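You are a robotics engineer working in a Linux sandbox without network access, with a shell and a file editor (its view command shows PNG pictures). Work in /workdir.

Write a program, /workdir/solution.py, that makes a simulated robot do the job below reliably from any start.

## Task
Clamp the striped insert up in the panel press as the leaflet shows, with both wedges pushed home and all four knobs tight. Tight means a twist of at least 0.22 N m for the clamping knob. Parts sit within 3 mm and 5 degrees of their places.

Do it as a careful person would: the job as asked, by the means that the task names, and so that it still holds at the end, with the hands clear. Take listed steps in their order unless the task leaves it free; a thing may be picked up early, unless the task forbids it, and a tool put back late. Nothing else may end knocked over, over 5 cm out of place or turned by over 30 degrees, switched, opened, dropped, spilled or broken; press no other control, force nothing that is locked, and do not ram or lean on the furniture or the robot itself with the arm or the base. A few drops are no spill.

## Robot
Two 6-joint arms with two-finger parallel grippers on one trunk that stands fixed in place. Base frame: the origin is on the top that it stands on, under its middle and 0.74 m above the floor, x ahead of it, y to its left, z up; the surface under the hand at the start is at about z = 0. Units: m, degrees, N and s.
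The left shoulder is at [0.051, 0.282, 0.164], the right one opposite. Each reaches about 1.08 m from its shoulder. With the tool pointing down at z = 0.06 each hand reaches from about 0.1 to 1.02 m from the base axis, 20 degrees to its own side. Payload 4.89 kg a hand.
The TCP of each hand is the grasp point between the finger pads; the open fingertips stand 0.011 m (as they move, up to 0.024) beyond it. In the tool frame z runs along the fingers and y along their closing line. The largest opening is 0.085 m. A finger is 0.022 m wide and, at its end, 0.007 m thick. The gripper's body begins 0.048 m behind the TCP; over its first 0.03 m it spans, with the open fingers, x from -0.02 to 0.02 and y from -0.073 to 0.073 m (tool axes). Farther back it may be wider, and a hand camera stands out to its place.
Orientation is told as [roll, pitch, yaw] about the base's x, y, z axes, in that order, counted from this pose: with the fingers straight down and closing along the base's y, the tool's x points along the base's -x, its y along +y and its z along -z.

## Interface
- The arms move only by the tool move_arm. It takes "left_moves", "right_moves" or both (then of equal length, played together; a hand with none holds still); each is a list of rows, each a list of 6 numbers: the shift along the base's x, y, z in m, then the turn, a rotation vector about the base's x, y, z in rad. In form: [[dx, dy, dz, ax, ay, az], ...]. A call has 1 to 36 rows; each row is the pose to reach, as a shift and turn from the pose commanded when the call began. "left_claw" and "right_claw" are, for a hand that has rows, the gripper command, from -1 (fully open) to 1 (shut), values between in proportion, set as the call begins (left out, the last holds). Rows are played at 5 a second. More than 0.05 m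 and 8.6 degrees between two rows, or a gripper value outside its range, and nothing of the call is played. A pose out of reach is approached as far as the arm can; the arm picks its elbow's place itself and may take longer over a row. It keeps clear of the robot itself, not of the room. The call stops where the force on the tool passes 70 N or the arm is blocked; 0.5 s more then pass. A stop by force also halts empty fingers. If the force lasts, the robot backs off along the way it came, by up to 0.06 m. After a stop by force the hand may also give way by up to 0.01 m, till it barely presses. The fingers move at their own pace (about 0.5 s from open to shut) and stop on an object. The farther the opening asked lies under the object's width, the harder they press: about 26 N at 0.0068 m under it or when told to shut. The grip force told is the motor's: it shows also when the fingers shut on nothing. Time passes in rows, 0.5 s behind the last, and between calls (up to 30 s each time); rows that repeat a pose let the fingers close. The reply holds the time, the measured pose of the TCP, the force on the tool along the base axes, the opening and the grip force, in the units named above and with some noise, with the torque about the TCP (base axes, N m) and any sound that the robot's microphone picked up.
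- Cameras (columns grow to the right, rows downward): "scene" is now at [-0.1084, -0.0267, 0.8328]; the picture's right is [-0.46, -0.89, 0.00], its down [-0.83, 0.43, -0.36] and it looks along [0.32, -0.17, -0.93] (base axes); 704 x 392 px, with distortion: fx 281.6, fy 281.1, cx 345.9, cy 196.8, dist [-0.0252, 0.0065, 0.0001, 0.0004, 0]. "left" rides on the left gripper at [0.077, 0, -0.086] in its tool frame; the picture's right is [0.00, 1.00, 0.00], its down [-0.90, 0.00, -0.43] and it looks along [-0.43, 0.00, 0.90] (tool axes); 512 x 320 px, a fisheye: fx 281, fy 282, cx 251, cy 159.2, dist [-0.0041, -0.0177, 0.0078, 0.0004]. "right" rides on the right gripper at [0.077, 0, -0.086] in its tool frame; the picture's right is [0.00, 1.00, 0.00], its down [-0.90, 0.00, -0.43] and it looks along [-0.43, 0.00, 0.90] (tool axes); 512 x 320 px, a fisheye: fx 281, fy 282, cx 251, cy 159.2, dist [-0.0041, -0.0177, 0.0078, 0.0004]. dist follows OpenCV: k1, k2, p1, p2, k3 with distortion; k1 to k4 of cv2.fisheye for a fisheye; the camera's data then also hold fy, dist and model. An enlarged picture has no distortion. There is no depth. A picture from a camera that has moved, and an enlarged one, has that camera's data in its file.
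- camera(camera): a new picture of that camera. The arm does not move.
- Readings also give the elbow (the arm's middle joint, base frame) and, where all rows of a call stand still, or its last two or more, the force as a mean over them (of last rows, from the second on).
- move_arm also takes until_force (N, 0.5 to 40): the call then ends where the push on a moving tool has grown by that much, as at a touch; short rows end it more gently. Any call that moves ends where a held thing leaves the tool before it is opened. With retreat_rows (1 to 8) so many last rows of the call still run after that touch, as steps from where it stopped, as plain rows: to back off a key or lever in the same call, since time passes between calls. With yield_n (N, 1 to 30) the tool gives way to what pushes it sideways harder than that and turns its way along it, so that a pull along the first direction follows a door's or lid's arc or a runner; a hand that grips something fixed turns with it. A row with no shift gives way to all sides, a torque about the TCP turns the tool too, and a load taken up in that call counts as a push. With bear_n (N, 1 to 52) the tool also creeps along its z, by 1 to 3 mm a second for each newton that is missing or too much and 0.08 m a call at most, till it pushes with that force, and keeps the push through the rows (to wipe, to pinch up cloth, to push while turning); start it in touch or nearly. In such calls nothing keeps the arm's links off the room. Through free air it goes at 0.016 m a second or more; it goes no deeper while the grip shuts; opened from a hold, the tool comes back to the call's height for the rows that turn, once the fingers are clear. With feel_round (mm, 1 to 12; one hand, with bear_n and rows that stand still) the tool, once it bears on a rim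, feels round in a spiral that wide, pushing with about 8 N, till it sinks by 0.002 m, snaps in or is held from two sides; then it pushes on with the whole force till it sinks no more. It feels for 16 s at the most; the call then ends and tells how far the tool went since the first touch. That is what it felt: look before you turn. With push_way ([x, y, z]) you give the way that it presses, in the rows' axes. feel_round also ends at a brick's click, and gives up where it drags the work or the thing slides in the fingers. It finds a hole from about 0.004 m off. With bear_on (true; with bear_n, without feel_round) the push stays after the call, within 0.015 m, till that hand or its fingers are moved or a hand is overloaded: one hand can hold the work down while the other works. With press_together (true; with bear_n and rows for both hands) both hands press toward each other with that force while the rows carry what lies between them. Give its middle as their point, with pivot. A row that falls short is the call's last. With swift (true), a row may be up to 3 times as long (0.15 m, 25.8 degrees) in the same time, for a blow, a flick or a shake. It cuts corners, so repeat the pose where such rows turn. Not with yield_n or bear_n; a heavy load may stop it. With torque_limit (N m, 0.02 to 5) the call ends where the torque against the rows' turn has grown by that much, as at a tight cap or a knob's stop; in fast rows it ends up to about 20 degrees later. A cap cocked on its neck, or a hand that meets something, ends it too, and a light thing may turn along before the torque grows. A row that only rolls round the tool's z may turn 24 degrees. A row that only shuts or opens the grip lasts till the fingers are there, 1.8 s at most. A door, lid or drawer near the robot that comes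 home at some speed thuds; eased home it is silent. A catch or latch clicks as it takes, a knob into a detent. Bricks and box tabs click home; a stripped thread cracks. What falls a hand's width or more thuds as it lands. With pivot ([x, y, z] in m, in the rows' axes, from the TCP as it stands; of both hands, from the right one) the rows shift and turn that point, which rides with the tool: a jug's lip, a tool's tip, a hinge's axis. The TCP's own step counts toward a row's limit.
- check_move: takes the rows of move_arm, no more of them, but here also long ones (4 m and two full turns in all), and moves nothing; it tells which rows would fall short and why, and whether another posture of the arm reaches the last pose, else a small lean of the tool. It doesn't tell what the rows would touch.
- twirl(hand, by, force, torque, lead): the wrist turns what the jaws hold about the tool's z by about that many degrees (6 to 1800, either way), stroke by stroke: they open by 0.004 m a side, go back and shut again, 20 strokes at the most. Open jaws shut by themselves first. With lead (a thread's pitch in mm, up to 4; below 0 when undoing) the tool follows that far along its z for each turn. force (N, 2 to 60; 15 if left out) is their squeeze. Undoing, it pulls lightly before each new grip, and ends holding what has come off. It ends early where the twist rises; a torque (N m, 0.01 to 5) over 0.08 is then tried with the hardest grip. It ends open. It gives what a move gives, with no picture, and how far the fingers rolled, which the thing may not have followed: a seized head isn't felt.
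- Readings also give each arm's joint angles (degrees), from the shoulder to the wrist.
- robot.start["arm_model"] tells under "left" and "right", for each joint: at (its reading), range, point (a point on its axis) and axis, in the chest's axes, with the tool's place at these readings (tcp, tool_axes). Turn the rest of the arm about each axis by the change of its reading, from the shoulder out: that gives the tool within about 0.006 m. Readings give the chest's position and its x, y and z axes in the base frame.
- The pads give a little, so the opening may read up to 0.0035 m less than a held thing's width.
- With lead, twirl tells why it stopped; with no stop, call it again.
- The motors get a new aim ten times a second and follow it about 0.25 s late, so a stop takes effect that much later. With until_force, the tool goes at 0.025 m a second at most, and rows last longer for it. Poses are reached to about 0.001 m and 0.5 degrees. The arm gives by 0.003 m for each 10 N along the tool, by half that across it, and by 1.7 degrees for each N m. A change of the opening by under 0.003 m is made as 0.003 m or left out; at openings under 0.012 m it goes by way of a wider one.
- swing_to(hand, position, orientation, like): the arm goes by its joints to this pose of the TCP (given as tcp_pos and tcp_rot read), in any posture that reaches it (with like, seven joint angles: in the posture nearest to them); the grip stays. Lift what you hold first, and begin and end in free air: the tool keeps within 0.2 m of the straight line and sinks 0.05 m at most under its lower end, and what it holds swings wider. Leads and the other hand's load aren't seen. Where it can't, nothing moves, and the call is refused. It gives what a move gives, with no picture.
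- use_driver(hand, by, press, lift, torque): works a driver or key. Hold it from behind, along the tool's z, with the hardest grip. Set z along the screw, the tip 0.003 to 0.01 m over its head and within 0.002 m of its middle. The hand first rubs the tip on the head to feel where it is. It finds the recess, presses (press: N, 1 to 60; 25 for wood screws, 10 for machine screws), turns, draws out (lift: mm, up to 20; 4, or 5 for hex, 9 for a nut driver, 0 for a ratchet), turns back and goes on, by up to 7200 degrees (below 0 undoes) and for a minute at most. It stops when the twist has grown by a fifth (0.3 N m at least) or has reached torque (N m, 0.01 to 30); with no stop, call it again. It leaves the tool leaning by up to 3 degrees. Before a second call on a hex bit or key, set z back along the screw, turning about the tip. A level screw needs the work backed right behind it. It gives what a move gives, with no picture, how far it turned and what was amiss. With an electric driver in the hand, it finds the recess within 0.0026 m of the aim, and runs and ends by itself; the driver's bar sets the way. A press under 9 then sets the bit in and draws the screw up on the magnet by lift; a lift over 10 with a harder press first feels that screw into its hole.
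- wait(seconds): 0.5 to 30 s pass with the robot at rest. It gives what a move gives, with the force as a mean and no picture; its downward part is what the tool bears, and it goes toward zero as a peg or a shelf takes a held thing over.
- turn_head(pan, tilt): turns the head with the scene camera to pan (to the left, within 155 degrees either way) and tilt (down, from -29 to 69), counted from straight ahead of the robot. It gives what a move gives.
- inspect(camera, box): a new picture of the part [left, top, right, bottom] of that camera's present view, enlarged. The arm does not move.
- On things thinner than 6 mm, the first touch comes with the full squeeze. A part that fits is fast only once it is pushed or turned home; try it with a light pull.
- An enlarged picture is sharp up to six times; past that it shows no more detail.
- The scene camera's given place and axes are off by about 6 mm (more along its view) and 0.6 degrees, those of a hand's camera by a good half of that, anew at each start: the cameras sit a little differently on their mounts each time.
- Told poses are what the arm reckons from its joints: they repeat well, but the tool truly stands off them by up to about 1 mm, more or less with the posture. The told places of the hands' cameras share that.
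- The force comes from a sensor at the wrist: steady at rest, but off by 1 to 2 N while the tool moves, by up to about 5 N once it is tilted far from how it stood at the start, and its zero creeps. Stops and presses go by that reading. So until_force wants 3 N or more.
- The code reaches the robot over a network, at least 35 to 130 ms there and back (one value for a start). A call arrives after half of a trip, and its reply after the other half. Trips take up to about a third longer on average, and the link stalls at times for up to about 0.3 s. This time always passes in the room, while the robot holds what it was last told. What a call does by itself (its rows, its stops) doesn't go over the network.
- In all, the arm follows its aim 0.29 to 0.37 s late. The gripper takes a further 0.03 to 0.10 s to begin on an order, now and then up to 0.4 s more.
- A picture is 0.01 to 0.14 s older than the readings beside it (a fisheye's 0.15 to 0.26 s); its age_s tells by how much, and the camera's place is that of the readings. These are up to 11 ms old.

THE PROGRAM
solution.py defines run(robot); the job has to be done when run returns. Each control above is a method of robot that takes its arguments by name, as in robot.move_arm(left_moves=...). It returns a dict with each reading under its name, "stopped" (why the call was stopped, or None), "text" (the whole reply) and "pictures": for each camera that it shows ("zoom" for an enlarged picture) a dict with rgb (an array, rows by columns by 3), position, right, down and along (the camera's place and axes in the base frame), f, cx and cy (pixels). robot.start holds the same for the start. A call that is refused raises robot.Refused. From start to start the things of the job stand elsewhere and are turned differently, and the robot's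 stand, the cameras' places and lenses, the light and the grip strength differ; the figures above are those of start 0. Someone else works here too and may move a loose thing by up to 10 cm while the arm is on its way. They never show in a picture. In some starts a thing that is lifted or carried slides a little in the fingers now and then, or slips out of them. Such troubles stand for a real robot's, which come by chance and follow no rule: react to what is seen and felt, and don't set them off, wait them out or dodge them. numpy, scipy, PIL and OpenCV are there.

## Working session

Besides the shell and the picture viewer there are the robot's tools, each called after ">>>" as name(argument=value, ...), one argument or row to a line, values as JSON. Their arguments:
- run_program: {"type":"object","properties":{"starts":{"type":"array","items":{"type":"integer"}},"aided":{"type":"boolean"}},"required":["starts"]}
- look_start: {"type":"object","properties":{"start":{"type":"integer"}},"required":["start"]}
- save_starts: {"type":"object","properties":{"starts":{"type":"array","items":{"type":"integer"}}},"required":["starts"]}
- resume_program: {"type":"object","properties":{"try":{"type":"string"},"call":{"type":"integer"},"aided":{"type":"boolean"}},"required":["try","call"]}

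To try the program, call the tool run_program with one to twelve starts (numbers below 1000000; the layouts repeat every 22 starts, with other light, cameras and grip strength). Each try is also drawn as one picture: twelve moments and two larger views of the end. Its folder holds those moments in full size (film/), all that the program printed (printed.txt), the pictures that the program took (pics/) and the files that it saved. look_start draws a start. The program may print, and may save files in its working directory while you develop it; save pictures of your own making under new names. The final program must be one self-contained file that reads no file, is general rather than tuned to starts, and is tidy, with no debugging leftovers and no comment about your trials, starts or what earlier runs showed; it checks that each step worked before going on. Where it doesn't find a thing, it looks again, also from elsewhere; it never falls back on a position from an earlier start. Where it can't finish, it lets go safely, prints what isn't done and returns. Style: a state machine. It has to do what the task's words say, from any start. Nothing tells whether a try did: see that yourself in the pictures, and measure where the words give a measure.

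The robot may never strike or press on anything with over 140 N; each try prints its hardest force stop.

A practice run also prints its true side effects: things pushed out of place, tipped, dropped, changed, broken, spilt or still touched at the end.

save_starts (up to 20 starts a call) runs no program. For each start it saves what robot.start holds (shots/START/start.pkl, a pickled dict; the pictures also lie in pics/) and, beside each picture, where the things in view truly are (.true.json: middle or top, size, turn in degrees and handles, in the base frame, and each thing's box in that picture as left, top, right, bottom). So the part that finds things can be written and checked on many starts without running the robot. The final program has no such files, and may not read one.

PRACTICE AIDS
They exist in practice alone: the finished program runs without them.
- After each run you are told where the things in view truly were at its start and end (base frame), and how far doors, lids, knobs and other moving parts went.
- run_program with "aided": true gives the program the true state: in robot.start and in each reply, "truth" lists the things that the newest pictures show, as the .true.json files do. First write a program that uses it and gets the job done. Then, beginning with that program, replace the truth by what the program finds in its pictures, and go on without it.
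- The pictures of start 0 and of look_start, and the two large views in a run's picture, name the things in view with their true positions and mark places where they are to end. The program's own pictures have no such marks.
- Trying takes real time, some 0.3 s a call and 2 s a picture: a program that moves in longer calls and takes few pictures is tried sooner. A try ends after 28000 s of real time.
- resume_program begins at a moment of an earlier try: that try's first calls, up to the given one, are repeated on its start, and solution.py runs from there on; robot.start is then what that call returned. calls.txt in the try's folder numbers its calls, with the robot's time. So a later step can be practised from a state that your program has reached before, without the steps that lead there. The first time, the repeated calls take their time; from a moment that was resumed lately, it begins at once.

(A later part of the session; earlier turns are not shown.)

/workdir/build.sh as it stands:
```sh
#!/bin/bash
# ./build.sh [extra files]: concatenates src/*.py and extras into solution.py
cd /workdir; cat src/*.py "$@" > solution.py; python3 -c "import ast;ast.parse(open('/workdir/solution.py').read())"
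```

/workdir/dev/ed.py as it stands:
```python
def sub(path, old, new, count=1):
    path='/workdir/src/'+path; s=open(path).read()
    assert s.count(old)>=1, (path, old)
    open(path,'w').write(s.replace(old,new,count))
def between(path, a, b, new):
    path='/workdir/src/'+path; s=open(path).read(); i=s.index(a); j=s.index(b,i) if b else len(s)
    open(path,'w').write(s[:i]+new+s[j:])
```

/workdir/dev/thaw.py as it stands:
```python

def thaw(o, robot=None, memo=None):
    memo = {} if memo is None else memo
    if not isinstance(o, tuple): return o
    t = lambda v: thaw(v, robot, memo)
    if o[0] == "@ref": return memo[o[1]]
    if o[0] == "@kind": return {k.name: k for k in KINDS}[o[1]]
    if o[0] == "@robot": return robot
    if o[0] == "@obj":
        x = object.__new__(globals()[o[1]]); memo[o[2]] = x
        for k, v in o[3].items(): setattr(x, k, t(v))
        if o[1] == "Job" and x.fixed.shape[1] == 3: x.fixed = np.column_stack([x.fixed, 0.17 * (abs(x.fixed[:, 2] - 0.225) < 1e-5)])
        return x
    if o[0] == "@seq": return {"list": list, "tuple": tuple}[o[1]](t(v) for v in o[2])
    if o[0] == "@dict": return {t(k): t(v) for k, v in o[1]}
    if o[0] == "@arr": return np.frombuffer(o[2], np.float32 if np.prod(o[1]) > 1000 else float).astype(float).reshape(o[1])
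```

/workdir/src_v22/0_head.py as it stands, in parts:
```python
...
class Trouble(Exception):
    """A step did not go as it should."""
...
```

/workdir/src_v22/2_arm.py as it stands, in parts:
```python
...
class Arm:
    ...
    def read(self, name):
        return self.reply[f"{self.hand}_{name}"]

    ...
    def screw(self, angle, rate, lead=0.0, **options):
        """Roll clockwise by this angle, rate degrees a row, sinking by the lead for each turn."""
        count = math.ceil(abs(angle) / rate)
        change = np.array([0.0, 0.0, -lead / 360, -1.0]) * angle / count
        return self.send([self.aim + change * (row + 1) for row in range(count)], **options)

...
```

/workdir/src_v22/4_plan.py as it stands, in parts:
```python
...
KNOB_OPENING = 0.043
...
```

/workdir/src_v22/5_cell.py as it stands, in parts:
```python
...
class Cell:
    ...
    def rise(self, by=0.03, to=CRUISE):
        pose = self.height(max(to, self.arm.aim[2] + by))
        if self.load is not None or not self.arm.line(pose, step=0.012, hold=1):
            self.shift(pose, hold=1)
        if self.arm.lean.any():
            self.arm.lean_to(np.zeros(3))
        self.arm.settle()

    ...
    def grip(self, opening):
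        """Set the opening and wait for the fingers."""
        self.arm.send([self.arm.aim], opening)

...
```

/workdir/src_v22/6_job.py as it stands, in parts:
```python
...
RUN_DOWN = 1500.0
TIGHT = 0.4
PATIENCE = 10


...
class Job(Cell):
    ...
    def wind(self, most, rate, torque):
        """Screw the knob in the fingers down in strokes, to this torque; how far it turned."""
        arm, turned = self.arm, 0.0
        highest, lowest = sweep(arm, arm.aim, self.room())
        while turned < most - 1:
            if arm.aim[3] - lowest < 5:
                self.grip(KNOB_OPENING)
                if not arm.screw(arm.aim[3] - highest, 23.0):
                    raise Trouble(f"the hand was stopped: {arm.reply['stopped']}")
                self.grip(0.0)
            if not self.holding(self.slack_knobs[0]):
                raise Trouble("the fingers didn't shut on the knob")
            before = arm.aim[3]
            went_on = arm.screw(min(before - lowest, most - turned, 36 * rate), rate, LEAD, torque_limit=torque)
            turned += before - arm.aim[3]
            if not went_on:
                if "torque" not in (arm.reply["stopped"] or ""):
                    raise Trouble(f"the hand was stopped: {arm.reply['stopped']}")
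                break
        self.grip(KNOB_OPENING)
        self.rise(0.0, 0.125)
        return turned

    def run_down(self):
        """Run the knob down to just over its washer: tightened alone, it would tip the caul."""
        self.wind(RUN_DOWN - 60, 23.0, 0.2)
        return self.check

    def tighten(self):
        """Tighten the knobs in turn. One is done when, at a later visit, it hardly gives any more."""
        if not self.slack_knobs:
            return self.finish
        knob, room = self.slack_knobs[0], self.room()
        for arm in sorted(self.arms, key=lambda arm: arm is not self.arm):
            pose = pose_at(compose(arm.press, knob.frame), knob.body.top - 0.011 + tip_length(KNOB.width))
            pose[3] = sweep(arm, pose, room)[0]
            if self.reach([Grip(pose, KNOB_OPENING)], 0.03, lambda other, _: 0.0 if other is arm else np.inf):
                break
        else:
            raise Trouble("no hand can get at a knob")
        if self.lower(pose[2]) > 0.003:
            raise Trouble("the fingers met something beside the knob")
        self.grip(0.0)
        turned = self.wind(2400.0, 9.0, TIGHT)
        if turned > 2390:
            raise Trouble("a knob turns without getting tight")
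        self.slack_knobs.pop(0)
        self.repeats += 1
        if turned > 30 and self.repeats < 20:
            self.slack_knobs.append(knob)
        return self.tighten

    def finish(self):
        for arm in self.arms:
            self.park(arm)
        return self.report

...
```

```bash
cd /workdir && cat dev/debug.py dev/inject.py dev/noinject.py; cat resume.py; grep -n "torque" runs/031_start31/calls.txt | tail -3 | cut -c1-400
```

```text
# ---- development only: logging
import pickle, time, traceback
np.set_printoptions(precision=4, suppress=True, linewidth=170)
_log = open("log.txt", "w")
def log(*a):
    print(*a, file=_log, flush=True)
_print = print
def print(*a, **k):
    if "file" in k: return _print(*a, **k)
    _print(*a, file=_log, flush=True)
    if ": " in str(a[0]) and "over its seat" not in str(a[0]): _print(*a)
_fit = fit_edges
def fit_edges(views, edges, state, spread, *a, **k):
    f = _fit(views, edges, state, spread, *a, **k)
    import sys
    who = sys._getframe(1).f_code.co_name
    if who != "refine":
        log("   fit", who, "d", np.round((f.state - np.array(state)) * [1e3, 1e3, 1e3, 1, 1, 1], 2), "sup", round(f.support, 2), f.count, *([np.round(f.mount * [1e3, 1e3, 1e3, 1, 1, 1], 2)] if k.get("mount_spread") else []))
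    return f
CALLS = [0]
class Counted:
    def __init__(self, robot): self._r = robot
    def __getattr__(self, name):
        v = getattr(self._r, name)
        if name in ("start", "Refused"): return v
        def call(*a, **k):
            CALLS[0] += 1
            r = v(*a, **k)
            if name == "check_move":
                bad = [r[x] for x in r if "short" in x]
                if bad: log("   #", CALLS[0], "check", str(bad)[:90])
            elif name == "inspect": log("   #", CALLS[0], "inspect", k)
            elif name in ("twirl",) or "feel_round" in k: log("   #", CALLS[0], name, {x: y for x, y in k.items() if "moves" not in x}, {x: y for x, y in r.items() if not x.startswith(("left_", "right_", "chest", "head", "text", "pictures", "truth"))})
            return r
        return call
_send = Arm.send
def send(self, path, opening=None, **o):
    ok = _send(self, path, opening, **o)
    log("   #", CALLS[0], self.hand[0], len(path), np.round(path[-1], 4), "" if opening is None else round(opening, 4), o or "", "err", np.round((self.position - path[-1][:3]) * 1e3, 1), self.read("tcp_rot")[:2], "F", self.force, "w", self.width, "g", self.read("grasp_force"), *(["T", self.read("wrist_torque")[2]] if "torque_limit" in o else []), (self.reply["stopped"] or "")[:150], *[(x, y) for x, y in self.reply.items() if "sound" in x or "heard" in x])
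    return ok
Arm.send = send
_look = Arm.look
def look(self, points):
    v = _look(self, points)
    w = copy.copy(v); w.logs = None; w.rgb = v.rgb.astype(np.uint8); w.cover = [(p.outline, p.foot, p.top) for p in v.cover]
    j = JOB[0]
    pickle.dump(dict(view=vars(w), pose=self.pose, width=self.width, press=j.press, load=None if j.load is None else (j.load.kind.name, j.load.frame, j.load.z),
                     seated=[(p.kind.name, p.frame, p.z) for p in j.seated], loose=[(p.kind.name, p.frame, p.z) for p in j.loose]), open(f"look_{CALLS[0]}.pkl", "wb"))
    return v
Arm.look = look
JOB = [None]
_init = Job.__init__
def init(self, robot):
    JOB[0] = self; _init(self, robot)
Job.__init__ = init
def freeze(o, memo=None):
    memo = {} if memo is None else memo
    if id(o) in memo: return ("@ref", memo[id(o)][0])
    if isinstance(o, Kind): return ("@kind", o.name)
    if isinstance(o, Counted): return ("@robot",)
    if type(o).__name__ in ("Job", "Arm", "Part", "Prism", "Step", "Grip", "Room", "Fit", "Load"):
        memo[id(o)] = (len(memo), o)
        return ("@obj", type(o).__name__, memo[id(o)][0], {k: freeze(v, memo) for k, v in vars(o).items()})
    if isinstance(o, (list, tuple)): return ("@seq", type(o).__name__, [freeze(v, memo) for v in o])
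    if isinstance(o, dict): return ("@dict", [(freeze(k, memo), freeze(np.zeros((*v.shape[:2], 0)) if k == "rgb" else v, memo)) for k, v in o.items() if k not in ("pictures", "text", "truth")])
    if isinstance(o, np.ndarray): return ("@arr", o.shape, o.astype(np.float32 if o.size > 1000 else float).tobytes())
    if isinstance(o, np.generic): return o.item()
    if callable(o): return None
    return o
def _wrap(name):
    f = getattr(Job, name)
    def g(self):
        log("==", name, self.steps[0].home.kind.name if self.steps else "", "call", CALLS[0], "t", round(self.arm.reply["t"]), "cpu", round(time.process_time()))
        with open(f"state_{CALLS[0]}_{name}.pkl", "wb") as fh: pickle.dump(freeze(self), fh)
        return f(self)
    g.__name__ = name
    setattr(Job, name, g)
for _n, _f in list(vars(Job).items()):
    if hasattr(_f, '__code__') and _f.__code__.co_argcount == 1 and _n not in ("run", "note_placed", "set_down"): _wrap(_n)
_run = run
def run(robot):
    try: _run(Counted(robot))
    except Exception:
        log(traceback.format_exc()); raise
_wind = Job.wind
def wind(self, *a):
    t = _wind(self, *a); log("   wound", round(t)); return t
Job.wind = wind


# ---- development only: drop parts on purpose on the way, to practise the recovery
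import random
RNG = [None]; DROPS = {}
def truth_of(job, kind):
    out = []
    for t in job.arm.reply.get("truth") or TRUTH[0] or []:
        if kind.name.split()[-1] in t["name"] and kind.name.split()[0] in t["name"]:
            out.append((t["centre"], t["yaw"], t["tilt"], t["foot_top_z"]))
    return out
TRUTH = [None]
_getattr = Counted.__getattr__
def getattr2(self, name):
    v = _getattr(self, name)
    if name != "inspect": return v
    def call(*a, **k):
        r = v(*a, **k); TRUTH[0] = r.get("truth"); return r
    return call
Counted.__getattr__ = getattr2
_travel = Cell.travel
def travel(self, path, opening=None):
    import sys
    if RNG[0] is None: RNG[0] = random.Random(int(1e4 * sum(self.robot.start["right_tcp_pos"])) + int(sum(p["rgb"].sum() for p in self.robot.start.get("pictures", {}).values())))
    rng = RNG[0]
    if path and self.load is not None and sys._getframe(1).f_code.co_name == "carry":
        key = len(self.steps)
        if DROPS.get(key, 0) < 1 and rng.random() < CHANCE.get(self.load.kind.name, 0.3):
            DROPS[key] = DROPS.get(key, 0) + 1
            cut = max(1, min(len(path), int(len(path) * (0.05 + 1.1 * rng.random() ** 0.6))))
            _travel(self, path[:cut], opening)
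            self.arm.send([self.arm.aim] * 2, self.arm.width + 0.008)
            self.arm.send([self.arm.aim], 0.0)
            log("   dropped at", self.arm.aim)
            raise Trouble("injected slip")
    return _travel(self, path, opening)
Cell.travel = travel
CHANCE = {"washer": 0.5, "knob": 0.5, "caul": 0.5, "wedge": 0.5}
_scan = Cell.scan
def scan(self, kind, point, wanted):
    _scan(self, kind, point, wanted)
    log("   scan", kind.name, point, "found", [(p.state, round(p.score, 2)) for p in self.loose if p.kind is kind and p.distance(point) < .25])
    log("   truth", [t for t in truth_of(self, kind) if np.hypot(t[0][0] - point[0], t[0][1] - point[1]) < .25])
Cell.scan = scan

CHANCE = {k.name: 0.0 for k in KINDS}
# python3 resume.py runs/X/state_N_name.pkl [more states] [extra.py]: builds a solution.py that goes on from the state that matches
import sys,os,base64,zlib,re
S=[]
for f in [a for a in sys.argv[1:] if a.endswith('.pkl')]:
    n,name=re.search(r'state_(\d+)_(\w+)\.pkl',f).groups()
    S.append((int(n),name,base64.b64encode(zlib.compress(open(f,'rb').read())).decode())); print(f.split('/')[-2],'resume at call',n)
open('/tmp/res.py','w').write(open('/workdir/dev/thaw.py').read()+f"""
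import base64, zlib
STATES = {S!r}
def _run(robot):
    jobs = [(thaw(pickle.loads(zlib.decompress(base64.b64decode(b))), robot), n, name) for n, name, b in STATES]
    job, CALLS[0], name = min(jobs, key=lambda j: abs(j[0].arm.reply["t"] - robot.start["t"]) + 1000 * np.linalg.norm(j[0].arm.position - robot.start[j[0].arm.hand + "_tcp_pos"])) if len(jobs) > 1 else jobs[0]
    JOB[0] = job
    if 'experiment' in globals(): return experiment(job)
    job.run(getattr(job, name))
""")
os.system('/workdir/build.sh /workdir/dev/debug.py /tmp/res.py '+' '.join(a for a in sys.argv[1:] if a.endswith('.py')))
```

```bash
cd /workdir && cat > /tmp/e.py <<'EOF'
from ed import *
sub('6_job.py','TIGHT = 0.4\n','TIGHT = 0.4\nPROOF = 0.3\n')
sub('6_job.py','''                break
        self.grip(KNOB_OPENING)
        self.rise(0.0, 0.125)
        return turned
''','''                break
        return turned

    def holds_twist(self, rest):
        """Turn the knob on by small steps: whether it stands the proof twist, counted from the reading at rest."""
        for _ in range(8):
            self.arm.screw(1.5, 1.5)
            if self.arm.read("wrist_torque")[2] - rest > PROOF:
                return True
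        return False

    def leave_knob(self):
        self.grip(KNOB_OPENING)
        self.rise(0.0, 0.125)
''')
sub('6_job.py','''        self.wind(RUN_DOWN - 60, 23.0, 0.2)
''','''        self.wind(RUN_DOWN - 60, 23.0, 0.2)
        self.leave_knob()
''')
between('6_job.py','''        self.grip(0.0)
        turned = self.wind(2400.0''','''    def finish(self):''','''        rest = arm.read("wrist_torque")[2]
        self.grip(0.0)
        turned = self.wind(2400.0, 9.0, TIGHT)
        tight = turned < 30 and self.holds_twist(rest)
        self.leave_knob()
        self.slack_knobs = self.slack_knobs[1:] + [knob] * (not tight)
        self.repeats += 1
        if turned > 2390 or (self.repeats > 20 and not tight):
            raise Trouble("a knob turns without getting tight")
        return self.tighten

''')
sub('6_job.py','''One is done when, at a later visit, it hardly gives any more."""''','''One is done when, at a later visit, it hardly gives and stands the proof."""''')
EOF
PYTHONPATH=dev python3 /tmp/e.py; python3 dev/lint.py; sed -i 's/if "torque_limit" in o else \[\]/if "torque_limit" in o or (JOB[0] and not JOB[0].steps) else []/' dev/debug.py; ls runs/031_start31 runs/031_start29 | grep tighten; python3 resume.py runs/031_start31/state_674_tighten.pkl runs/031_start29/state_637_tighten.pkl
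```

```text
2249 lines; long: []
state_590_tighten.pkl
state_602_tighten.pkl
state_614_tighten.pkl
state_625_tighten.pkl
state_637_tighten.pkl
state_644_tighten.pkl
state_651_tighten.pkl
state_658_tighten.pkl
state_665_tighten.pkl
state_627_tighten.pkl
state_639_tighten.pkl
state_651_tighten.pkl
state_662_tighten.pkl
state_674_tighten.pkl
state_681_tighten.pkl
state_688_tighten.pkl
state_695_tighten.pkl
state_702_tighten.pkl
031_start31 resume at call 674
031_start29 resume at call 637
```

```bash
cd /workdir && ./build.sh dev/debug.py && python3 -c "import ast;ast.parse(open('solution.py').read())" && rm -rf src_v22 && cp -r src src_v22; df -h /workdir | tail -1
```

```text
/dev/vda        252G   13G   70G  15% /
```

>>> run_program(
  starts=[33,34,36,37,38,39,40,41,44,45,46,48],
)

```text
start 33: the program crashed; ended at 51 s after 27 calls; force stops 0; side effects: none; picture: runs/032_start33/film.png
truly, at the start (base frame, m): maple stave middle [0.174, -0.324, 0.007], turned -85.0 degrees; walnut strip middle [0.243, -0.387, 0.007], turned -87.0 degrees; padauk stave middle [0.296, -0.409, 0.007], turned -87.0 degrees; walnut strip middle [0.345, -0.448, 0.007], turned -85.0 degrees; maple stave middle [0.404, -0.417, 0.007], turned 88.0 degrees; pressure bar middle [0.541, -0.438, 0.006], turned 13.0 degrees; wedge middle [0.486, 0.132, 0.006], turned 32.0 degrees; caul middle [0.207, 0.023, 0.01], turned -81.0 degrees; wedge middle [0.449, 0.279, 0.006], turned 62.0 degrees; caul middle [0.271, 0.099, 0.01], turned -93.0 degrees; thick washer middle [0.215, 0.156, 0.013], turned -84.0 degrees; thick washer middle [0.265, 0.16, 0.013], turned -92.0 degrees; thick washer middle [0.33, 0.158, 0.013], turned -90.0 degrees; thick washer middle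 [0.39, 0.158, 0.013], turned -90.0 degrees; clamping knob middle [0.209, 0.313, 0.012], turned 111.0 degrees; clamping knob middle [0.111, 0.166, 0.012], turned 147.0 degrees
truly, at the end (base frame, m): maple stave middle [0.174, -0.324, 0.007], turned -85.0 degrees; walnut strip middle [0.243, -0.387, 0.007], turned -87.0 degrees; padauk stave middle [0.296, -0.409, 0.007], turned -87.0 degrees; walnut strip middle [0.345, -0.448, 0.007], turned -85.0 degrees; maple stave middle [0.404, -0.417, 0.007], turned 88.0 degrees; pressure bar middle [0.541, -0.438, 0.006], turned 13.0 degrees; wedge middle [0.486, 0.132, 0.006], turned 32.0 degrees; caul middle [0.207, 0.023, 0.01], turned -81.0 degrees; wedge middle [0.449, 0.279, 0.006], turned 62.0 degrees; caul middle [0.271, 0.099, 0.01], turned -93.0 degrees; thick washer middle [0.215, 0.156, 0.013], turned -84.0 degrees; thick washer middle [0.265, 0.16, 0.013], turned -92.0 degrees; thick washer middle [0.33, 0.158, 0.013], turned -90.0 degrees; thick washer middle [0.39, 0.158, 0.013], turned -90.0 degrees; clamping knob middle [0.209, 0.313, 0.012], turned 111.0 degrees; clamping knob middle [0.111, 0.166, 0.012], turned 147.0 degrees
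Traceback (most recent call last):
  File "solution.py", line 2333, in run
    try: _run(Counted(robot))
         ~~~~^^^^^^^^^^^^^^^^
  File "solution.py", line 2249, in run
    job.run(job.survey)
    ~~~~~~~^^^^^^^^^^^^
  File "solution.py", line 1695, in run
    state = state()
  File "solution.py", line 2326, in g
    return f(self)
  File "solution.py", line 1756, in survey
    self.calibrate(arm)
    ~~~~~~~~~~~~~~^^^^^
  File "solution.py", line 1473, in calibrate
    fit = find_mount(views, self.press) if len(views) >= 3 else None
          ~~~~~~~~~~^^^^^^^^^^^^^^^^^^^
  File "solution.py", line 1042, in find_mount
    fit = fit_edges(list(pixels), PRESS_EDGES, rough[:6], spread[:6], mount_spread=spread[6:], search=False)
  File "solution.py", line 2269, in fit_edges
    log("   fit", who, "d", np.round((f.state - np.array(state)) * [1e3, 1e3, 1e3, 1, 1, 1], 2), "sup", round(f.support, 2), f.count, *([np.round(f.mount * [1e3, 1e3, 1e3, 1, 1, 1], 2)] if k.get("mount_spread") else []))
                                                                                                                                                                                             ~~~~~^^^^^^^^^^^^^^^^
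ValueError: The truth value of an array with more than one element is ambiguous. Use a.any() or a.all()

start 34: the program crashed; ended at 51 s after 26 calls; force stops 0; side effects: none; picture: runs/032_start34/film.png
truly, at the start (base frame, m): maple stave middle [0.072, -0.164, 0.007], turned -84.0 degrees; walnut strip middle [0.207, -0.321, 0.007], turned 108.0 degrees; padauk stave middle [0.313, -0.323, 0.007], turned -94.0 degrees; walnut strip middle [0.363, -0.274, 0.007], turned -92.0 degrees; maple stave middle [0.416, -0.295, 0.007], turned -91.0 degrees; pressure bar middle [0.467, -0.143, 0.006], turned -88.0 degrees; wedge middle [0.454, 0.0, 0.006], turned 86.0 degrees; caul middle [0.287, 0.086, 0.01], turned -87.0 degrees; wedge middle [0.299, 0.306, 0.006], turned 98.0 degrees; caul middle [0.264, 0.145, 0.01], turned -89.0 degrees; thick washer middle [0.21, 0.208, 0.013], turned -90.0 degrees; thick washer middle [0.284, 0.21, 0.013], turned -88.0 degrees; thick washer middle [0.332, 0.208, 0.013], turned -95.0 degrees; thick washer middle [0.39, 0.208, 0.013], turned -90.0 degrees; clamping knob middle [0.405, 0.325, 0.012], turned -122.0 degrees; clamping knob middle [0.141, 0.198, 0.012], turned -107.0 degrees
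truly, at the end (base frame, m): maple stave middle [0.072, -0.164, 0.007], turned -84.0 degrees; walnut strip middle [0.207, -0.321, 0.007], turned 108.0 degrees; padauk stave middle [0.313, -0.323, 0.007], turned -94.0 degrees; walnut strip middle [0.363, -0.274, 0.007], turned -92.0 degrees; maple stave middle [0.416, -0.295, 0.007], turned -91.0 degrees; pressure bar middle [0.467, -0.143, 0.006], turned -88.0 degrees; wedge middle [0.454, 0.0, 0.006], turned 86.0 degrees; caul middle [0.287, 0.086, 0.01], turned -87.0 degrees; wedge middle [0.299, 0.306, 0.006], turned 98.0 degrees; caul middle [0.264, 0.145, 0.01], turned -89.0 degrees; thick washer middle [0.21, 0.208, 0.013], turned -90.0 degrees; thick washer middle [0.284, 0.21, 0.013], turned -88.0 degrees; thick washer middle [0.332, 0.208, 0.013], turned -95.0 degrees; thick washer middle [0.39, 0.208, 0.013], turned -90.0 degrees; clamping knob middle [0.405, 0.325, 0.012], turned -122.0 degrees; clamping knob middle [0.141, 0.198, 0.012], turned -107.0 degrees
Traceback (most recent call last):
  File "solution.py", line 2333, in run
    try: _run(Counted(robot))
         ~~~~^^^^^^^^^^^^^^^^
  File "solution.py", line 2249, in run
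    job.run(job.survey)
    ~~~~~~~^^^^^^^^^^^^
  File "solution.py", line 1695, in run
    state = state()
  File "solution.py", line 2326, in g
    return f(self)
  File "solution.py", line 1756, in survey
    self.calibrate(arm)
    ~~~~~~~~~~~~~~^^^^^
  File "solution.py", line 1473, in calibrate
    fit = find_mount(views, self.press) if len(views) >= 3 else None
          ~~~~~~~~~~^^^^^^^^^^^^^^^^^^^
  File "solution.py", line 1042, in find_mount
    fit = fit_edges(list(pixels), PRESS_EDGES, rough[:6], spread[:6], mount_spread=spread[6:], search=False)
  File "solution.py", line 2269, in fit_edges
    log("   fit", who, "d", np.round((f.state - np.array(state)) * [1e3, 1e3, 1e3, 1, 1, 1], 2), "sup", round(f.support, 2), f.count, *([np.round(f.mount * [1e3, 1e3, 1e3, 1, 1, 1], 2)] if k.get("mount_spread") else []))
                                                                                                                                                                                             ~~~~~^^^^^^^^^^^^^^^^
ValueError: The truth value of an array with more than one element is ambiguous. Use a.any() or a.all()

start 36: the program crashed; ended at 53 s after 27 calls; force stops 0; side effects: none; picture: runs/032_start36/film.png
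truly, at the start (base frame, m): maple stave middle [0.107, -0.224, 0.007], turned -28.0 degrees; walnut strip middle [0.25, -0.332, 0.007], turned -83.0 degrees; padauk stave middle [0.312, -0.275, 0.007], turned -88.0 degrees; walnut strip middle [0.362, -0.302, 0.007], turned -85.0 degrees; maple stave middle [0.419, -0.292, 0.007], turned -83.0 degrees; pressure bar middle [0.474, -0.302, 0.006], turned -90.0 degrees; wedge middle [0.467, 0.262, 0.006], turned -119.0 degrees; caul middle [0.301, 0.078, 0.01], turned -93.0 degrees; wedge middle [0.281, 0.386, 0.006], turned -159.0 degrees; caul middle [0.281, 0.161, 0.01], turned -92.0 degrees; thick washer middle [0.21, 0.208, 0.013], turned -90.0 degrees; thick washer middle [0.27, 0.208, 0.013], turned -90.0 degrees; thick washer middle [0.33, 0.208, 0.013], turned -90.0 degrees; thick washer middle [0.401, 0.211, 0.013], turned -92.0 degrees; clamping knob middle [0.12, -0.04, 0.012], turned 165.0 degrees; clamping knob middle [0.457, 0.174, 0.012], turned 82.0 degrees
truly, at the end (base frame, m): maple stave middle [0.107, -0.224, 0.007], turned -28.0 degrees; walnut strip middle [0.25, -0.332, 0.007], turned -83.0 degrees; padauk stave middle [0.312, -0.275, 0.007], turned -88.0 degrees; walnut strip middle [0.362, -0.302, 0.007], turned -85.0 degrees; maple stave middle [0.419, -0.292, 0.007], turned -83.0 degrees; pressure bar middle [0.474, -0.302, 0.006], turned -90.0 degrees; wedge middle [0.467, 0.262, 0.006], turned -119.0 degrees; caul middle [0.301, 0.078, 0.01], turned -93.0 degrees; wedge middle [0.281, 0.386, 0.006], turned -159.0 degrees; caul middle [0.281, 0.161, 0.01], turned -92.0 degrees; thick washer middle [0.21, 0.208, 0.013], turned -90.0 degrees; thick washer middle [0.27, 0.208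, 0.013], turned -90.0 degrees; thick washer middle [0.33, 0.208, 0.013], turned -90.0 degrees; thick washer middle [0.401, 0.211, 0.013], turned -92.0 degrees; clamping knob middle [0.12, -0.04, 0.012], turned 165.0 degrees; clamping knob middle [0.457, 0.174, 0.012], turned 82.0 degrees
Traceback (most recent call last):
  File "solution.py", line 2333, in run
    try: _run(Counted(robot))
         ~~~~^^^^^^^^^^^^^^^^
  File "solution.py", line 2249, in run
    job.run(job.survey)
    ~~~~~~~^^^^^^^^^^^^
  File "solution.py", line 1695, in run
    state = state()
  File "solution.py", line 2326, in g
    return f(self)
  File "solution.py", line 1756, in survey
    self.calibrate(arm)
    ~~~~~~~~~~~~~~^^^^^
  File "solution.py", line 1473, in calibrate
    fit = find_mount(views, self.press) if len(views) >= 3 else None
          ~~~~~~~~~~^^^^^^^^^^^^^^^^^^^
  File "solution.py", line 1042, in find_mount
    fit = fit_edges(list(pixels), PRESS_EDGES, rough[:6], spread[:6], mount_spread=spread[6:], search=False)
  File "solution.py", line 2269, in fit_edges
    log("   fit", who, "d", np.round((f.state - np.array(state)) * [1e3, 1e3, 1e3, 1, 1, 1], 2), "sup", round(f.support, 2), f.count, *([np.round(f.mount * [1e3, 1e3, 1e3, 1, 1, 1], 2)] if k.get("mount_spread") else []))
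                                                                                                                                                                                             ~~~~~^^^^^^^^^^^^^^^^
ValueError: The truth value of an array with more than one element is ambiguous. Use a.any() or a.all()

start 37: the program crashed; ended at 52 s after 27 calls; force stops 0; side effects: none; picture: runs/032_start37/film.png
truly, at the start (base frame, m): maple stave middle [0.122, -0.227, 0.007], turned -31.0 degrees; walnut strip middle [0.238, -0.398, 0.007], turned -100.0 degrees; padauk stave middle [0.31, -0.344, 0.007], turned -94.0 degrees; walnut strip middle [0.372, -0.343, 0.007], turned -83.0 degrees; maple stave middle [0.426, -0.32, 0.007], turned -91.0 degrees; pressure bar middle [0.474, -0.352, 0.006], turned -90.0 degrees; wedge middle [0.57, 0.221, 0.006], turned -103.0 degrees; caul middle [0.283, 0.028, 0.01], turned 94.0 degrees; wedge middle [0.465, 0.223, 0.006], turned -121.0 degrees; caul middle [0.317, 0.093, 0.01], turned -87.0 degrees; thick washer middle [0.204, 0.157, 0.013], turned -82.0 degrees; thick washer middle [0.281, 0.157, 0.013], turned -93.0 degrees; thick washer middle [0.328, 0.146, 0.008], turned -90.0 degrees; thick washer middle [0.39, 0.158, 0.013], turned -90.0 degrees; clamping knob middle [0.213, 0.24, 0.012], turned 26.0 degrees; clamping knob middle [0.327, 0.213, 0.012], turned -158.0 degrees
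truly, at the end (base frame, m): maple stave middle [0.122, -0.227, 0.007], turned -31.0 degrees; walnut strip middle [0.238, -0.398, 0.007], turned -100.0 degrees; padauk stave middle [0.31, -0.344, 0.007], turned -94.0 degrees; walnut strip middle [0.372, -0.343, 0.007], turned -83.0 degrees; maple stave middle [0.426, -0.32, 0.007], turned -91.0 degrees; pressure bar middle [0.474, -0.352, 0.006], turned -90.0 degrees; wedge middle [0.57, 0.221, 0.006], turned -103.0 degrees; caul middle [0.283, 0.028, 0.01], turned 94.0 degrees; wedge middle [0.465, 0.223, 0.006], turned -121.0 degrees; caul middle [0.317, 0.093, 0.01], turned -87.0 degrees; thick washer middle [0.204, 0.157, 0.013], turned -82.0 degrees; thick washer middle [0.281, 0.157, 0.013], turned -93.0 degrees; thick washer middle [0.328, 0.146, 0.008], turned -90.0 degrees; thick washer middle [0.39, 0.158, 0.013], turned -90.0 degrees; clamping knob middle [0.213, 0.24, 0.012], turned 26.0 degrees; clamping knob middle [0.327, 0.213, 0.012], turned -158.0 degrees
Traceback (most recent call last):
  File "solution.py", line 2333, in run
    try: _run(Counted(robot))
         ~~~~^^^^^^^^^^^^^^^^
  File "solution.py", line 2249, in run
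    job.run(job.survey)
    ~~~~~~~^^^^^^^^^^^^
  File "solution.py", line 1695, in run
    state = state()
  File "solution.py", line 2326, in g
    return f(self)
  File "solution.py", line 1756, in survey
    self.calibrate(arm)
    ~~~~~~~~~~~~~~^^^^^
  File "solution.py", line 1473, in calibrate
    fit = find_mount(views, self.press) if len(views) >= 3 else None
          ~~~~~~~~~~^^^^^^^^^^^^^^^^^^^
  File "solution.py", line 1042, in find_mount
    fit = fit_edges(list(pixels), PRESS_EDGES, rough[:6], spread[:6], mount_spread=spread[6:], search=False)
  File "solution.py", line 2269, in fit_edges
    log("   fit", who, "d", np.round((f.state - np.array(state)) * [1e3, 1e3, 1e3, 1, 1, 1], 2), "sup", round(f.support, 2), f.count, *([np.round(f.mount * [1e3, 1e3, 1e3, 1, 1, 1], 2)] if k.get("mount_spread") else []))
                                                                                                                                                                                             ~~~~~^^^^^^^^^^^^^^^^
ValueError: The truth value of an array with more than one element is ambiguous. Use a.any() or a.all()

start 38: the program crashed; ended at 51 s after 26 calls; force stops 0; side effects: none; picture: runs/032_start38/film.png
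truly, at the start (base frame, m): maple stave middle [0.128, -0.279, 0.007], turned 97.0 degrees; walnut strip middle [0.202, -0.276, 0.007], turned -86.0 degrees; padauk stave middle [0.254, -0.352, 0.007], turned -94.0 degrees; walnut strip middle [0.313, -0.302, 0.007], turned -90.0 degrees; maple stave middle [0.361, -0.274, 0.007], turned -92.0 degrees; pressure bar middle [0.407, -0.335, 0.006], turned -90.0 degrees; wedge middle [0.26, 0.142, 0.006], turned 140.0 degrees; caul middle [0.259, 0.08, 0.01], turned -91.0 degrees; wedge middle [0.148, 0.289, 0.006], turned -130.0 degrees; caul middle [0.038, 0.179, 0.01], turned 15.0 degrees; thick washer middle [0.165, 0.206, 0.013], turned -87.0 degrees; thick washer middle [0.22, 0.208, 0.013], turned -90.0 degrees; thick washer middle [0.279, 0.205, 0.013], turned -89.0 degrees; thick washer middle [0.35, 0.206, 0.013], turned -93.0 degrees; clamping knob middle [0.306, 0.355, 0.012], turned 61.0 degrees; clamping knob middle [0.345, 0.283, 0.012], turned -28.0 degrees
truly, at the end (base frame, m): maple stave middle [0.128, -0.279, 0.007], turned 97.0 degrees; walnut strip middle [0.202, -0.276, 0.007], turned -86.0 degrees; padauk stave middle [0.254, -0.352, 0.007], turned -94.0 degrees; walnut strip middle [0.313, -0.302, 0.007], turned -90.0 degrees; maple stave middle [0.361, -0.274, 0.007], turned -92.0 degrees; pressure bar middle [0.407, -0.335, 0.006], turned -90.0 degrees; wedge middle [0.26, 0.142, 0.006], turned 140.0 degrees; caul middle [0.259, 0.08, 0.01], turned -91.0 degrees; wedge middle [0.148, 0.289, 0.006], turned -130.0 degrees; caul middle [0.038, 0.179, 0.01], turned 15.0 degrees; thick washer middle [0.165, 0.206, 0.013], turned -87.0 degrees; thick washer middle [0.22, 0.208, 0.013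], turned -90.0 degrees; thick washer middle [0.279, 0.205, 0.013], turned -89.0 degrees; thick washer middle [0.35, 0.206, 0.013], turned -93.0 degrees; clamping knob middle [0.306, 0.355, 0.012], turned 61.0 degrees; clamping knob middle [0.345, 0.283, 0.012], turned -28.0 degrees
Traceback (most recent call last):
  File "solution.py", line 2333, in run
    try: _run(Counted(robot))
         ~~~~^^^^^^^^^^^^^^^^
  File "solution.py", line 2249, in run
    job.run(job.survey)
    ~~~~~~~^^^^^^^^^^^^
  File "solution.py", line 1695, in run
    state = state()
  File "solution.py", line 2326, in g
    return f(self)
  File "solution.py", line 1756, in survey
    self.calibrate(arm)
    ~~~~~~~~~~~~~~^^^^^
  File "solution.py", line 1473, in calibrate
    fit = find_mount(views, self.press) if len(views) >= 3 else None
          ~~~~~~~~~~^^^^^^^^^^^^^^^^^^^
  File "solution.py", line 1042, in find_mount
    fit = fit_edges(list(pixels), PRESS_EDGES, rough[:6], spread[:6], mount_spread=spread[6:], search=False)
  File "solution.py", line 2269, in fit_edges
    log("   fit", who, "d", np.round((f.state - np.array(state)) * [1e3, 1e3, 1e3, 1, 1, 1], 2), "sup", round(f.support, 2), f.count, *([np.round(f.mount * [1e3, 1e3, 1e3, 1, 1, 1], 2)] if k.get("mount_spread") else []))
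                                                                                                                                                                                             ~~~~~^^^^^^^^^^^^^^^^
ValueError: The truth value of an array with more than one element is ambiguous. Use a.any() or a.all()

start 39: the program crashed; ended at 51 s after 27 calls; force stops 0; side effects: none; picture: runs/032_start39/film.png
truly, at the start (base frame, m): maple stave middle [0.049, -0.237, 0.007], turned -159.0 degrees; walnut strip middle [0.203, -0.34, 0.007], turned -100.0 degrees; padauk stave middle [0.456, -0.141, 0.007], turned -90.0 degrees; walnut strip middle [0.32, -0.314, 0.007], turned -118.0 degrees; maple stave middle [0.413, -0.362, 0.007], turned -91.0 degrees; pressure bar middle [0.441, -0.507, 0.006], turned 170.0 degrees; wedge middle [0.592, 0.156, 0.006], turned -154.0 degrees; caul middle [0.275, 0.018, 0.01], turned 94.0 degrees; wedge middle [0.305, 0.32, 0.006], turned 110.0 degrees; caul middle [0.312, 0.095, 0.01], turned -82.0 degrees; thick washer middle [0.212, 0.161, 0.013], turned -94.0 degrees; thick washer middle [0.276, 0.156, 0.013], turned -88.0 degrees; thick washer middle [0.33, 0.158, 0.013], turned -90.0 degrees; thick washer middle [0.383, 0.157, 0.013], turned -84.0 degrees; clamping knob middle [0.015, 0.215, 0.012], turned 174.0 degrees; clamping knob middle [0.065, 0.071, 0.012], turned 168.0 degrees
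truly, at the end (base frame, m): maple stave middle [0.049, -0.237, 0.007], turned -159.0 degrees; walnut strip middle [0.203, -0.34, 0.007], turned -100.0 degrees; padauk stave middle [0.456, -0.141, 0.007], turned -90.0 degrees; walnut strip middle [0.32, -0.314, 0.007], turned -118.0 degrees; maple stave middle [0.413, -0.362, 0.007], turned -91.0 degrees; pressure bar middle [0.441, -0.507, 0.006], turned 170.0 degrees; wedge middle [0.592, 0.156, 0.006], turned -154.0 degrees; caul middle [0.275, 0.018, 0.01], turned 94.0 degrees; wedge middle [0.305, 0.32, 0.006], turned 110.0 degrees; caul middle [0.312, 0.095, 0.01], turned -82.0 degrees; thick washer middle [0.212, 0.161, 0.013], turned -94.0 degrees; thick washer middle [0.276, 0.156, 0.013], turned -88.0 degrees; thick washer middle [0.33, 0.158, 0.013], turned -90.0 degrees; thick washer middle [0.383, 0.157, 0.013], turned -84.0 degrees; clamping knob middle [0.015, 0.215, 0.012], turned 174.0 degrees; clamping knob middle [0.065, 0.071, 0.012], turned 168.0 degrees
Traceback (most recent call last):
  File "solution.py", line 2333, in run
    try: _run(Counted(robot))
         ~~~~^^^^^^^^^^^^^^^^
  File "solution.py", line 2249, in run
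    job.run(job.survey)
    ~~~~~~~^^^^^^^^^^^^
  File "solution.py", line 1695, in run
    state = state()
  File "solution.py", line 2326, in g
    return f(self)
  File "solution.py", line 1756, in survey
    self.calibrate(arm)
    ~~~~~~~~~~~~~~^^^^^
  File "solution.py", line 1473, in calibrate
    fit = find_mount(views, self.press) if len(views) >= 3 else None
          ~~~~~~~~~~^^^^^^^^^^^^^^^^^^^
  File "solution.py", line 1042, in find_mount
    fit = fit_edges(list(pixels), PRESS_EDGES, rough[:6], spread[:6], mount_spread=spread[6:], search=False)
  File "solution.py", line 2269, in fit_edges
    log("   fit", who, "d", np.round((f.state - np.array(state)) * [1e3, 1e3, 1e3, 1, 1, 1], 2), "sup", round(f.support, 2), f.count, *([np.round(f.mount * [1e3, 1e3, 1e3, 1, 1, 1], 2)] if k.get("mount_spread") else []))
                                                                                                                                                                                             ~~~~~^^^^^^^^^^^^^^^^
ValueError: The truth value of an array with more than one element is ambiguous. Use a.any() or a.all()

start 40: the program crashed; ended at 52 s after 27 calls; force stops 0; side effects: none; picture: runs/032_start40/film.png
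truly, at the start (base frame, m): maple stave middle [0.141, -0.211, 0.007], turned 110.0 degrees; walnut strip middle [0.266, -0.401, 0.007], turned 90.0 degrees; padauk stave middle [0.309, -0.352, 0.007], turned -90.0 degrees; walnut strip middle [0.354, -0.341, 0.007], turned -90.0 degrees; maple stave middle [0.417, -0.352, 0.007], turned -90.0 degrees; pressure bar middle [0.521, -0.449, 0.006], turned -130.0 degrees; wedge middle [0.367, 0.219, 0.006], turned -150.0 degrees; caul middle [0.269, 0.016, 0.01], turned -90.0 degrees; wedge middle [0.233, 0.338, 0.006], turned 78.0 degrees; caul middle [0.27, 0.089, 0.01], turned 89.0 degrees; thick washer middle [0.199, 0.158, 0.013], turned -95.0 degrees; thick washer middle [0.265, 0.157, 0.013], turned -95.0 degrees; thick washer middle [0.341, 0.159, 0.013], turned -86.0 degrees; thick washer middle [0.395, 0.158, 0.013], turned -85.0 degrees; clamping knob middle [0.109, 0.186, 0.012], turned -88.0 degrees; clamping knob middle [0.071, 0.083, 0.012], turned 142.0 degrees
truly, at the end (base frame, m): maple stave middle [0.141, -0.211, 0.007], turned 110.0 degrees; walnut strip middle [0.266, -0.401, 0.007], turned 90.0 degrees; padauk stave middle [0.309, -0.352, 0.007], turned -90.0 degrees; walnut strip middle [0.354, -0.341, 0.007], turned -90.0 degrees; maple stave middle [0.417, -0.352, 0.007], turned -90.0 degrees; pressure bar middle [0.521, -0.449, 0.006], turned -130.0 degrees; wedge middle [0.367, 0.219, 0.006], turned -150.0 degrees; caul middle [0.269, 0.016, 0.01], turned -90.0 degrees; wedge middle [0.233, 0.338, 0.006], turned 78.0 degrees; caul middle [0.27, 0.089, 0.01], turned 89.0 degrees; thick washer middle [0.199, 0.158, 0.013], turned -95.0 degrees; thick washer middle [0.265, 0.157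, 0.013], turned -95.0 degrees; thick washer middle [0.341, 0.159, 0.013], turned -86.0 degrees; thick washer middle [0.395, 0.158, 0.013], turned -85.0 degrees; clamping knob middle [0.109, 0.186, 0.012], turned -88.0 degrees; clamping knob middle [0.071, 0.083, 0.012], turned 142.0 degrees
Traceback (most recent call last):
  File "solution.py", line 2333, in run
    try: _run(Counted(robot))
         ~~~~^^^^^^^^^^^^^^^^
  File "solution.py", line 2249, in run
    job.run(job.survey)
    ~~~~~~~^^^^^^^^^^^^
  File "solution.py", line 1695, in run
    state = state()
  File "solution.py", line 2326, in g
    return f(self)
  File "solution.py", line 1756, in survey
    self.calibrate(arm)
    ~~~~~~~~~~~~~~^^^^^
  File "solution.py", line 1473, in calibrate
    fit = find_mount(views, self.press) if len(views) >= 3 else None
          ~~~~~~~~~~^^^^^^^^^^^^^^^^^^^
  File "solution.py", line 1042, in find_mount
    fit = fit_edges(list(pixels), PRESS_EDGES, rough[:6], spread[:6], mount_spread=spread[6:], search=False)
  File "solution.py", line 2269, in fit_edges
    log("   fit", who, "d", np.round((f.state - np.array(state)) * [1e3, 1e3, 1e3, 1, 1, 1], 2), "sup", round(f.support, 2), f.count, *([np.round(f.mount * [1e3, 1e3, 1e3, 1, 1, 1], 2)] if k.get("mount_spread") else []))
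                                                                                                                                                                                             ~~~~~^^^^^^^^^^^^^^^^
ValueError: The truth value of an array with more than one element is ambiguous. Use a.any() or a.all()

start 41: the program crashed; ended at 53 s after 27 calls; force stops 0; side effects: none; picture: runs/032_start41/film.png
truly, at the start (base frame, m): maple stave middle [0.059, -0.273, 0.007], turned -139.0 degrees; walnut strip middle [0.223, -0.392, 0.007], turned -77.0 degrees; padauk stave middle [0.31, -0.337, 0.007], turned -94.0 degrees; walnut strip middle [0.357, -0.333, 0.007], turned -89.0 degrees; maple stave middle [0.409, -0.386, 0.007], turned -93.0 degrees; pressure bar middle [0.542, -0.429, 0.006], turned 34.0 degrees; wedge middle [0.08, 0.059, 0.006], turned -83.0 degrees; caul middle [0.255, 0.014, 0.01], turned -89.0 degrees; wedge middle [0.469, 0.221, 0.006], turned -147.0 degrees; caul middle [0.306, 0.069, 0.01], turned -95.0 degrees; thick washer middle [0.21, 0.158, 0.013], turned -90.0 degrees; thick washer middle [0.27, 0.158, 0.013], turned -90.0 degrees; thick washer middle [0.33, 0.158, 0.013], turned -90.0 degrees; thick washer middle [0.375, 0.161, 0.013], turned -89.0 degrees; clamping knob middle [0.136, 0.276, 0.012], turned 175.0 degrees; clamping knob middle [0.569, 0.257, 0.012], turned 45.0 degrees
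truly, at the end (base frame, m): maple stave middle [0.059, -0.273, 0.007], turned -139.0 degrees; walnut strip middle [0.223, -0.392, 0.007], turned -77.0 degrees; padauk stave middle [0.31, -0.337, 0.007], turned -94.0 degrees; walnut strip middle [0.357, -0.333, 0.007], turned -89.0 degrees; maple stave middle [0.409, -0.386, 0.007], turned -93.0 degrees; pressure bar middle [0.542, -0.429, 0.006], turned 34.0 degrees; wedge middle [0.08, 0.059, 0.006], turned -83.0 degrees; caul middle [0.255, 0.014, 0.01], turned -89.0 degrees; wedge middle [0.469, 0.221, 0.006], turned -147.0 degrees; caul middle [0.306, 0.069, 0.01], turned -95.0 degrees; thick washer middle [0.21, 0.158, 0.013], turned -90.0 degrees; thick washer middle [0.27, 0.158, 0.013], turned -90.0 degrees; thick washer middle [0.33, 0.158, 0.013], turned -90.0 degrees; thick washer middle [0.375, 0.161, 0.013], turned -89.0 degrees; clamping knob middle [0.136, 0.276, 0.012], turned 175.0 degrees; clamping knob middle [0.569, 0.257, 0.012], turned 45.0 degrees
Traceback (most recent call last):
  File "solution.py", line 2333, in run
    try: _run(Counted(robot))
         ~~~~^^^^^^^^^^^^^^^^
  File "solution.py", line 2249, in run
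    job.run(job.survey)
    ~~~~~~~^^^^^^^^^^^^
  File "solution.py", line 1695, in run
    state = state()
  File "solution.py", line 2326, in g
    return f(self)
  File "solution.py", line 1756, in survey
    self.calibrate(arm)
    ~~~~~~~~~~~~~~^^^^^
  File "solution.py", line 1473, in calibrate
    fit = find_mount(views, self.press) if len(views) >= 3 else None
          ~~~~~~~~~~^^^^^^^^^^^^^^^^^^^
  File "solution.py", line 1042, in find_mount
    fit = fit_edges(list(pixels), PRESS_EDGES, rough[:6], spread[:6], mount_spread=spread[6:], search=False)
  File "solution.py", line 2269, in fit_edges
    log("   fit", who, "d", np.round((f.state - np.array(state)) * [1e3, 1e3, 1e3, 1, 1, 1], 2), "sup", round(f.support, 2), f.count, *([np.round(f.mount * [1e3, 1e3, 1e3, 1, 1, 1], 2)] if k.get("mount_spread") else []))
                                                                                                                                                                                             ~~~~~^^^^^^^^^^^^^^^^
ValueError: The truth value of an array with more than one element is ambiguous. Use a.any() or a.all()

start 44: the program crashed; ended at 50 s after 27 calls; force stops 0; side effects: none; picture: runs/032_start44/film.png
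truly, at the start (base frame, m): maple stave middle [0.202, -0.32, 0.007], turned 131.0 degrees; walnut strip middle [0.189, -0.193, 0.007], turned 175.0 degrees; padauk stave middle [0.317, -0.277, 0.007], turned -87.0 degrees; walnut strip middle [0.419, -0.334, 0.007], turned -99.0 degrees; maple stave middle [0.463, -0.103, 0.007], turned -87.0 degrees; pressure bar middle [0.511, -0.419, 0.006], turned 119.0 degrees; wedge middle [0.592, 0.216, 0.006], turned -72.0 degrees; caul middle [0.293, 0.101, 0.01], turned -92.0 degrees; wedge middle [0.473, 0.252, 0.006], turned -91.0 degrees; caul middle [0.333, 0.156, 0.01], turned -85.0 degrees; thick washer middle [0.21, 0.208, 0.013], turned -90.0 degrees; thick washer middle [0.259, 0.21, 0.013], turned -87.0 degrees; thick washer middle [0.33, 0.208, 0.013], turned -90.0 degrees; thick washer middle [0.373, 0.209, 0.013], turned -94.0 degrees; clamping knob middle [0.291, 0.299, 0.012], turned -126.0 degrees; clamping knob middle [0.071, 0.141, 0.012], turned 101.0 degrees
truly, at the end (base frame, m): maple stave middle [0.202, -0.32, 0.007], turned 131.0 degrees; walnut strip middle [0.189, -0.193, 0.007], turned 175.0 degrees; padauk stave middle [0.317, -0.277, 0.007], turned -87.0 degrees; walnut strip middle [0.419, -0.334, 0.007], turned -99.0 degrees; maple stave middle [0.463, -0.103, 0.007], turned -87.0 degrees; pressure bar middle [0.511, -0.419, 0.006], turned 119.0 degrees; wedge middle [0.592, 0.216, 0.006], turned -72.0 degrees; caul middle [0.293, 0.101, 0.01], turned -92.0 degrees; wedge middle [0.473, 0.252, 0.006], turned -91.0 degrees; caul middle [0.333, 0.156, 0.01], turned -85.0 degrees; thick washer middle [0.21, 0.208, 0.013], turned -90.0 degrees; thick washer middle [0.259, 0.21,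 0.013], turned -87.0 degrees; thick washer middle [0.33, 0.208, 0.013], turned -90.0 degrees; thick washer middle [0.373, 0.209, 0.013], turned -94.0 degrees; clamping knob middle [0.291, 0.299, 0.012], turned -126.0 degrees; clamping knob middle [0.071, 0.141, 0.012], turned 101.0 degrees
Traceback (most recent call last):
  File "solution.py", line 2333, in run
    try: _run(Counted(robot))
         ~~~~^^^^^^^^^^^^^^^^
  File "solution.py", line 2249, in run
    job.run(job.survey)
    ~~~~~~~^^^^^^^^^^^^
  File "solution.py", line 1695, in run
    state = state()
  File "solution.py", line 2326, in g
    return f(self)
  File "solution.py", line 1756, in survey
    self.calibrate(arm)
    ~~~~~~~~~~~~~~^^^^^
  File "solution.py", line 1473, in calibrate
    fit = find_mount(views, self.press) if len(views) >= 3 else None
          ~~~~~~~~~~^^^^^^^^^^^^^^^^^^^
  File "solution.py", line 1042, in find_mount
    fit = fit_edges(list(pixels), PRESS_EDGES, rough[:6], spread[:6], mount_spread=spread[6:], search=False)
  File "solution.py", line 2269, in fit_edges
    log("   fit", who, "d", np.round((f.state - np.array(state)) * [1e3, 1e3, 1e3, 1, 1, 1], 2), "sup", round(f.support, 2), f.count, *([np.round(f.mount * [1e3, 1e3, 1e3, 1, 1, 1], 2)] if k.get("mount_spread") else []))
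                                                                                                                                                                                             ~~~~~^^^^^^^^^^^^^^^^
ValueError: The truth value of an array with more than one element is ambiguous. Use a.any() or a.all()

start 45: the program crashed; ended at 52 s after 27 calls; force stops 0; side effects: none; picture: runs/032_start45/film.png
truly, at the start (base frame, m): maple stave middle [0.168, -0.282, 0.007], turned -95.0 degrees; walnut strip middle [0.221, -0.394, 0.007], turned 88.0 degrees; padauk stave middle [0.318, -0.307, 0.007], turned -93.0 degrees; walnut strip middle [0.363, -0.302, 0.007], turned -90.0 degrees; maple stave middle [0.408, -0.289, 0.007], turned -87.0 degrees; pressure bar middle [0.555, -0.366, 0.006], turned -38.0 degrees; wedge middle [0.462, 0.119, 0.006], turned 106.0 degrees; caul middle [0.258, 0.1, 0.01], turned -90.0 degrees; wedge middle [0.439, -0.012, 0.006], turned 87.0 degrees; caul middle [0.275, 0.15, 0.01], turned -90.0 degrees; thick washer middle [0.225, 0.208, 0.013], turned -84.0 degrees; thick washer middle [0.27, 0.208, 0.013], turned -90.0 degrees; thick washer middle [0.319, 0.209, 0.013], turned -87.0 degrees; thick washer middle [0.38, 0.205, 0.013], turned -94.0 degrees; clamping knob middle [0.415, 0.284, 0.012], turned 151.0 degrees; clamping knob middle [0.106, 0.207, 0.012], turned 50.0 degrees
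truly, at the end (base frame, m): maple stave middle [0.168, -0.282, 0.007], turned -95.0 degrees; walnut strip middle [0.221, -0.394, 0.007], turned 88.0 degrees; padauk stave middle [0.318, -0.307, 0.007], turned -93.0 degrees; walnut strip middle [0.363, -0.302, 0.007], turned -90.0 degrees; maple stave middle [0.408, -0.289, 0.007], turned -87.0 degrees; pressure bar middle [0.555, -0.366, 0.006], turned -38.0 degrees; wedge middle [0.462, 0.119, 0.006], turned 106.0 degrees; caul middle [0.258, 0.1, 0.01], turned -90.0 degrees; wedge middle [0.439, -0.012, 0.006], turned 87.0 degrees; caul middle [0.275, 0.15, 0.01], turned -90.0 degrees; thick washer middle [0.225, 0.208, 0.013], turned -84.0 degrees; thick washer middle [0.27, 0.208, 0.013], turned -90.0 degrees; thick washer middle [0.319, 0.209, 0.013], turned -87.0 degrees; thick washer middle [0.38, 0.205, 0.013], turned -94.0 degrees; clamping knob middle [0.415, 0.284, 0.012], turned 151.0 degrees; clamping knob middle [0.106, 0.207, 0.012], turned 50.0 degrees
Traceback (most recent call last):
  File "solution.py", line 2333, in run
    try: _run(Counted(robot))
         ~~~~^^^^^^^^^^^^^^^^
  File "solution.py", line 2249, in run
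    job.run(job.survey)
    ~~~~~~~^^^^^^^^^^^^
  File "solution.py", line 1695, in run
    state = state()
  File "solution.py", line 2326, in g
    return f(self)
  File "solution.py", line 1756, in survey
    self.calibrate(arm)
    ~~~~~~~~~~~~~~^^^^^
  File "solution.py", line 1473, in calibrate
    fit = find_mount(views, self.press) if len(views) >= 3 else None
          ~~~~~~~~~~^^^^^^^^^^^^^^^^^^^
  File "solution.py", line 1042, in find_mount
    fit = fit_edges(list(pixels), PRESS_EDGES, rough[:6], spread[:6], mount_spread=spread[6:], search=False)
  File "solution.py", line 2269, in fit_edges
    log("   fit", who, "d", np.round((f.state - np.array(state)) * [1e3, 1e3, 1e3, 1, 1, 1], 2), "sup", round(f.support, 2), f.count, *([np.round(f.mount * [1e3, 1e3, 1e3, 1, 1, 1], 2)] if k.get("mount_spread") else []))
                                                                                                                                                                                             ~~~~~^^^^^^^^^^^^^^^^
ValueError: The truth value of an array with more than one element is ambiguous. Use a.any() or a.all()

start 46: the program crashed; ended at 52 s after 26 calls; force stops 0; side effects: none; picture: runs/032_start46/film.png
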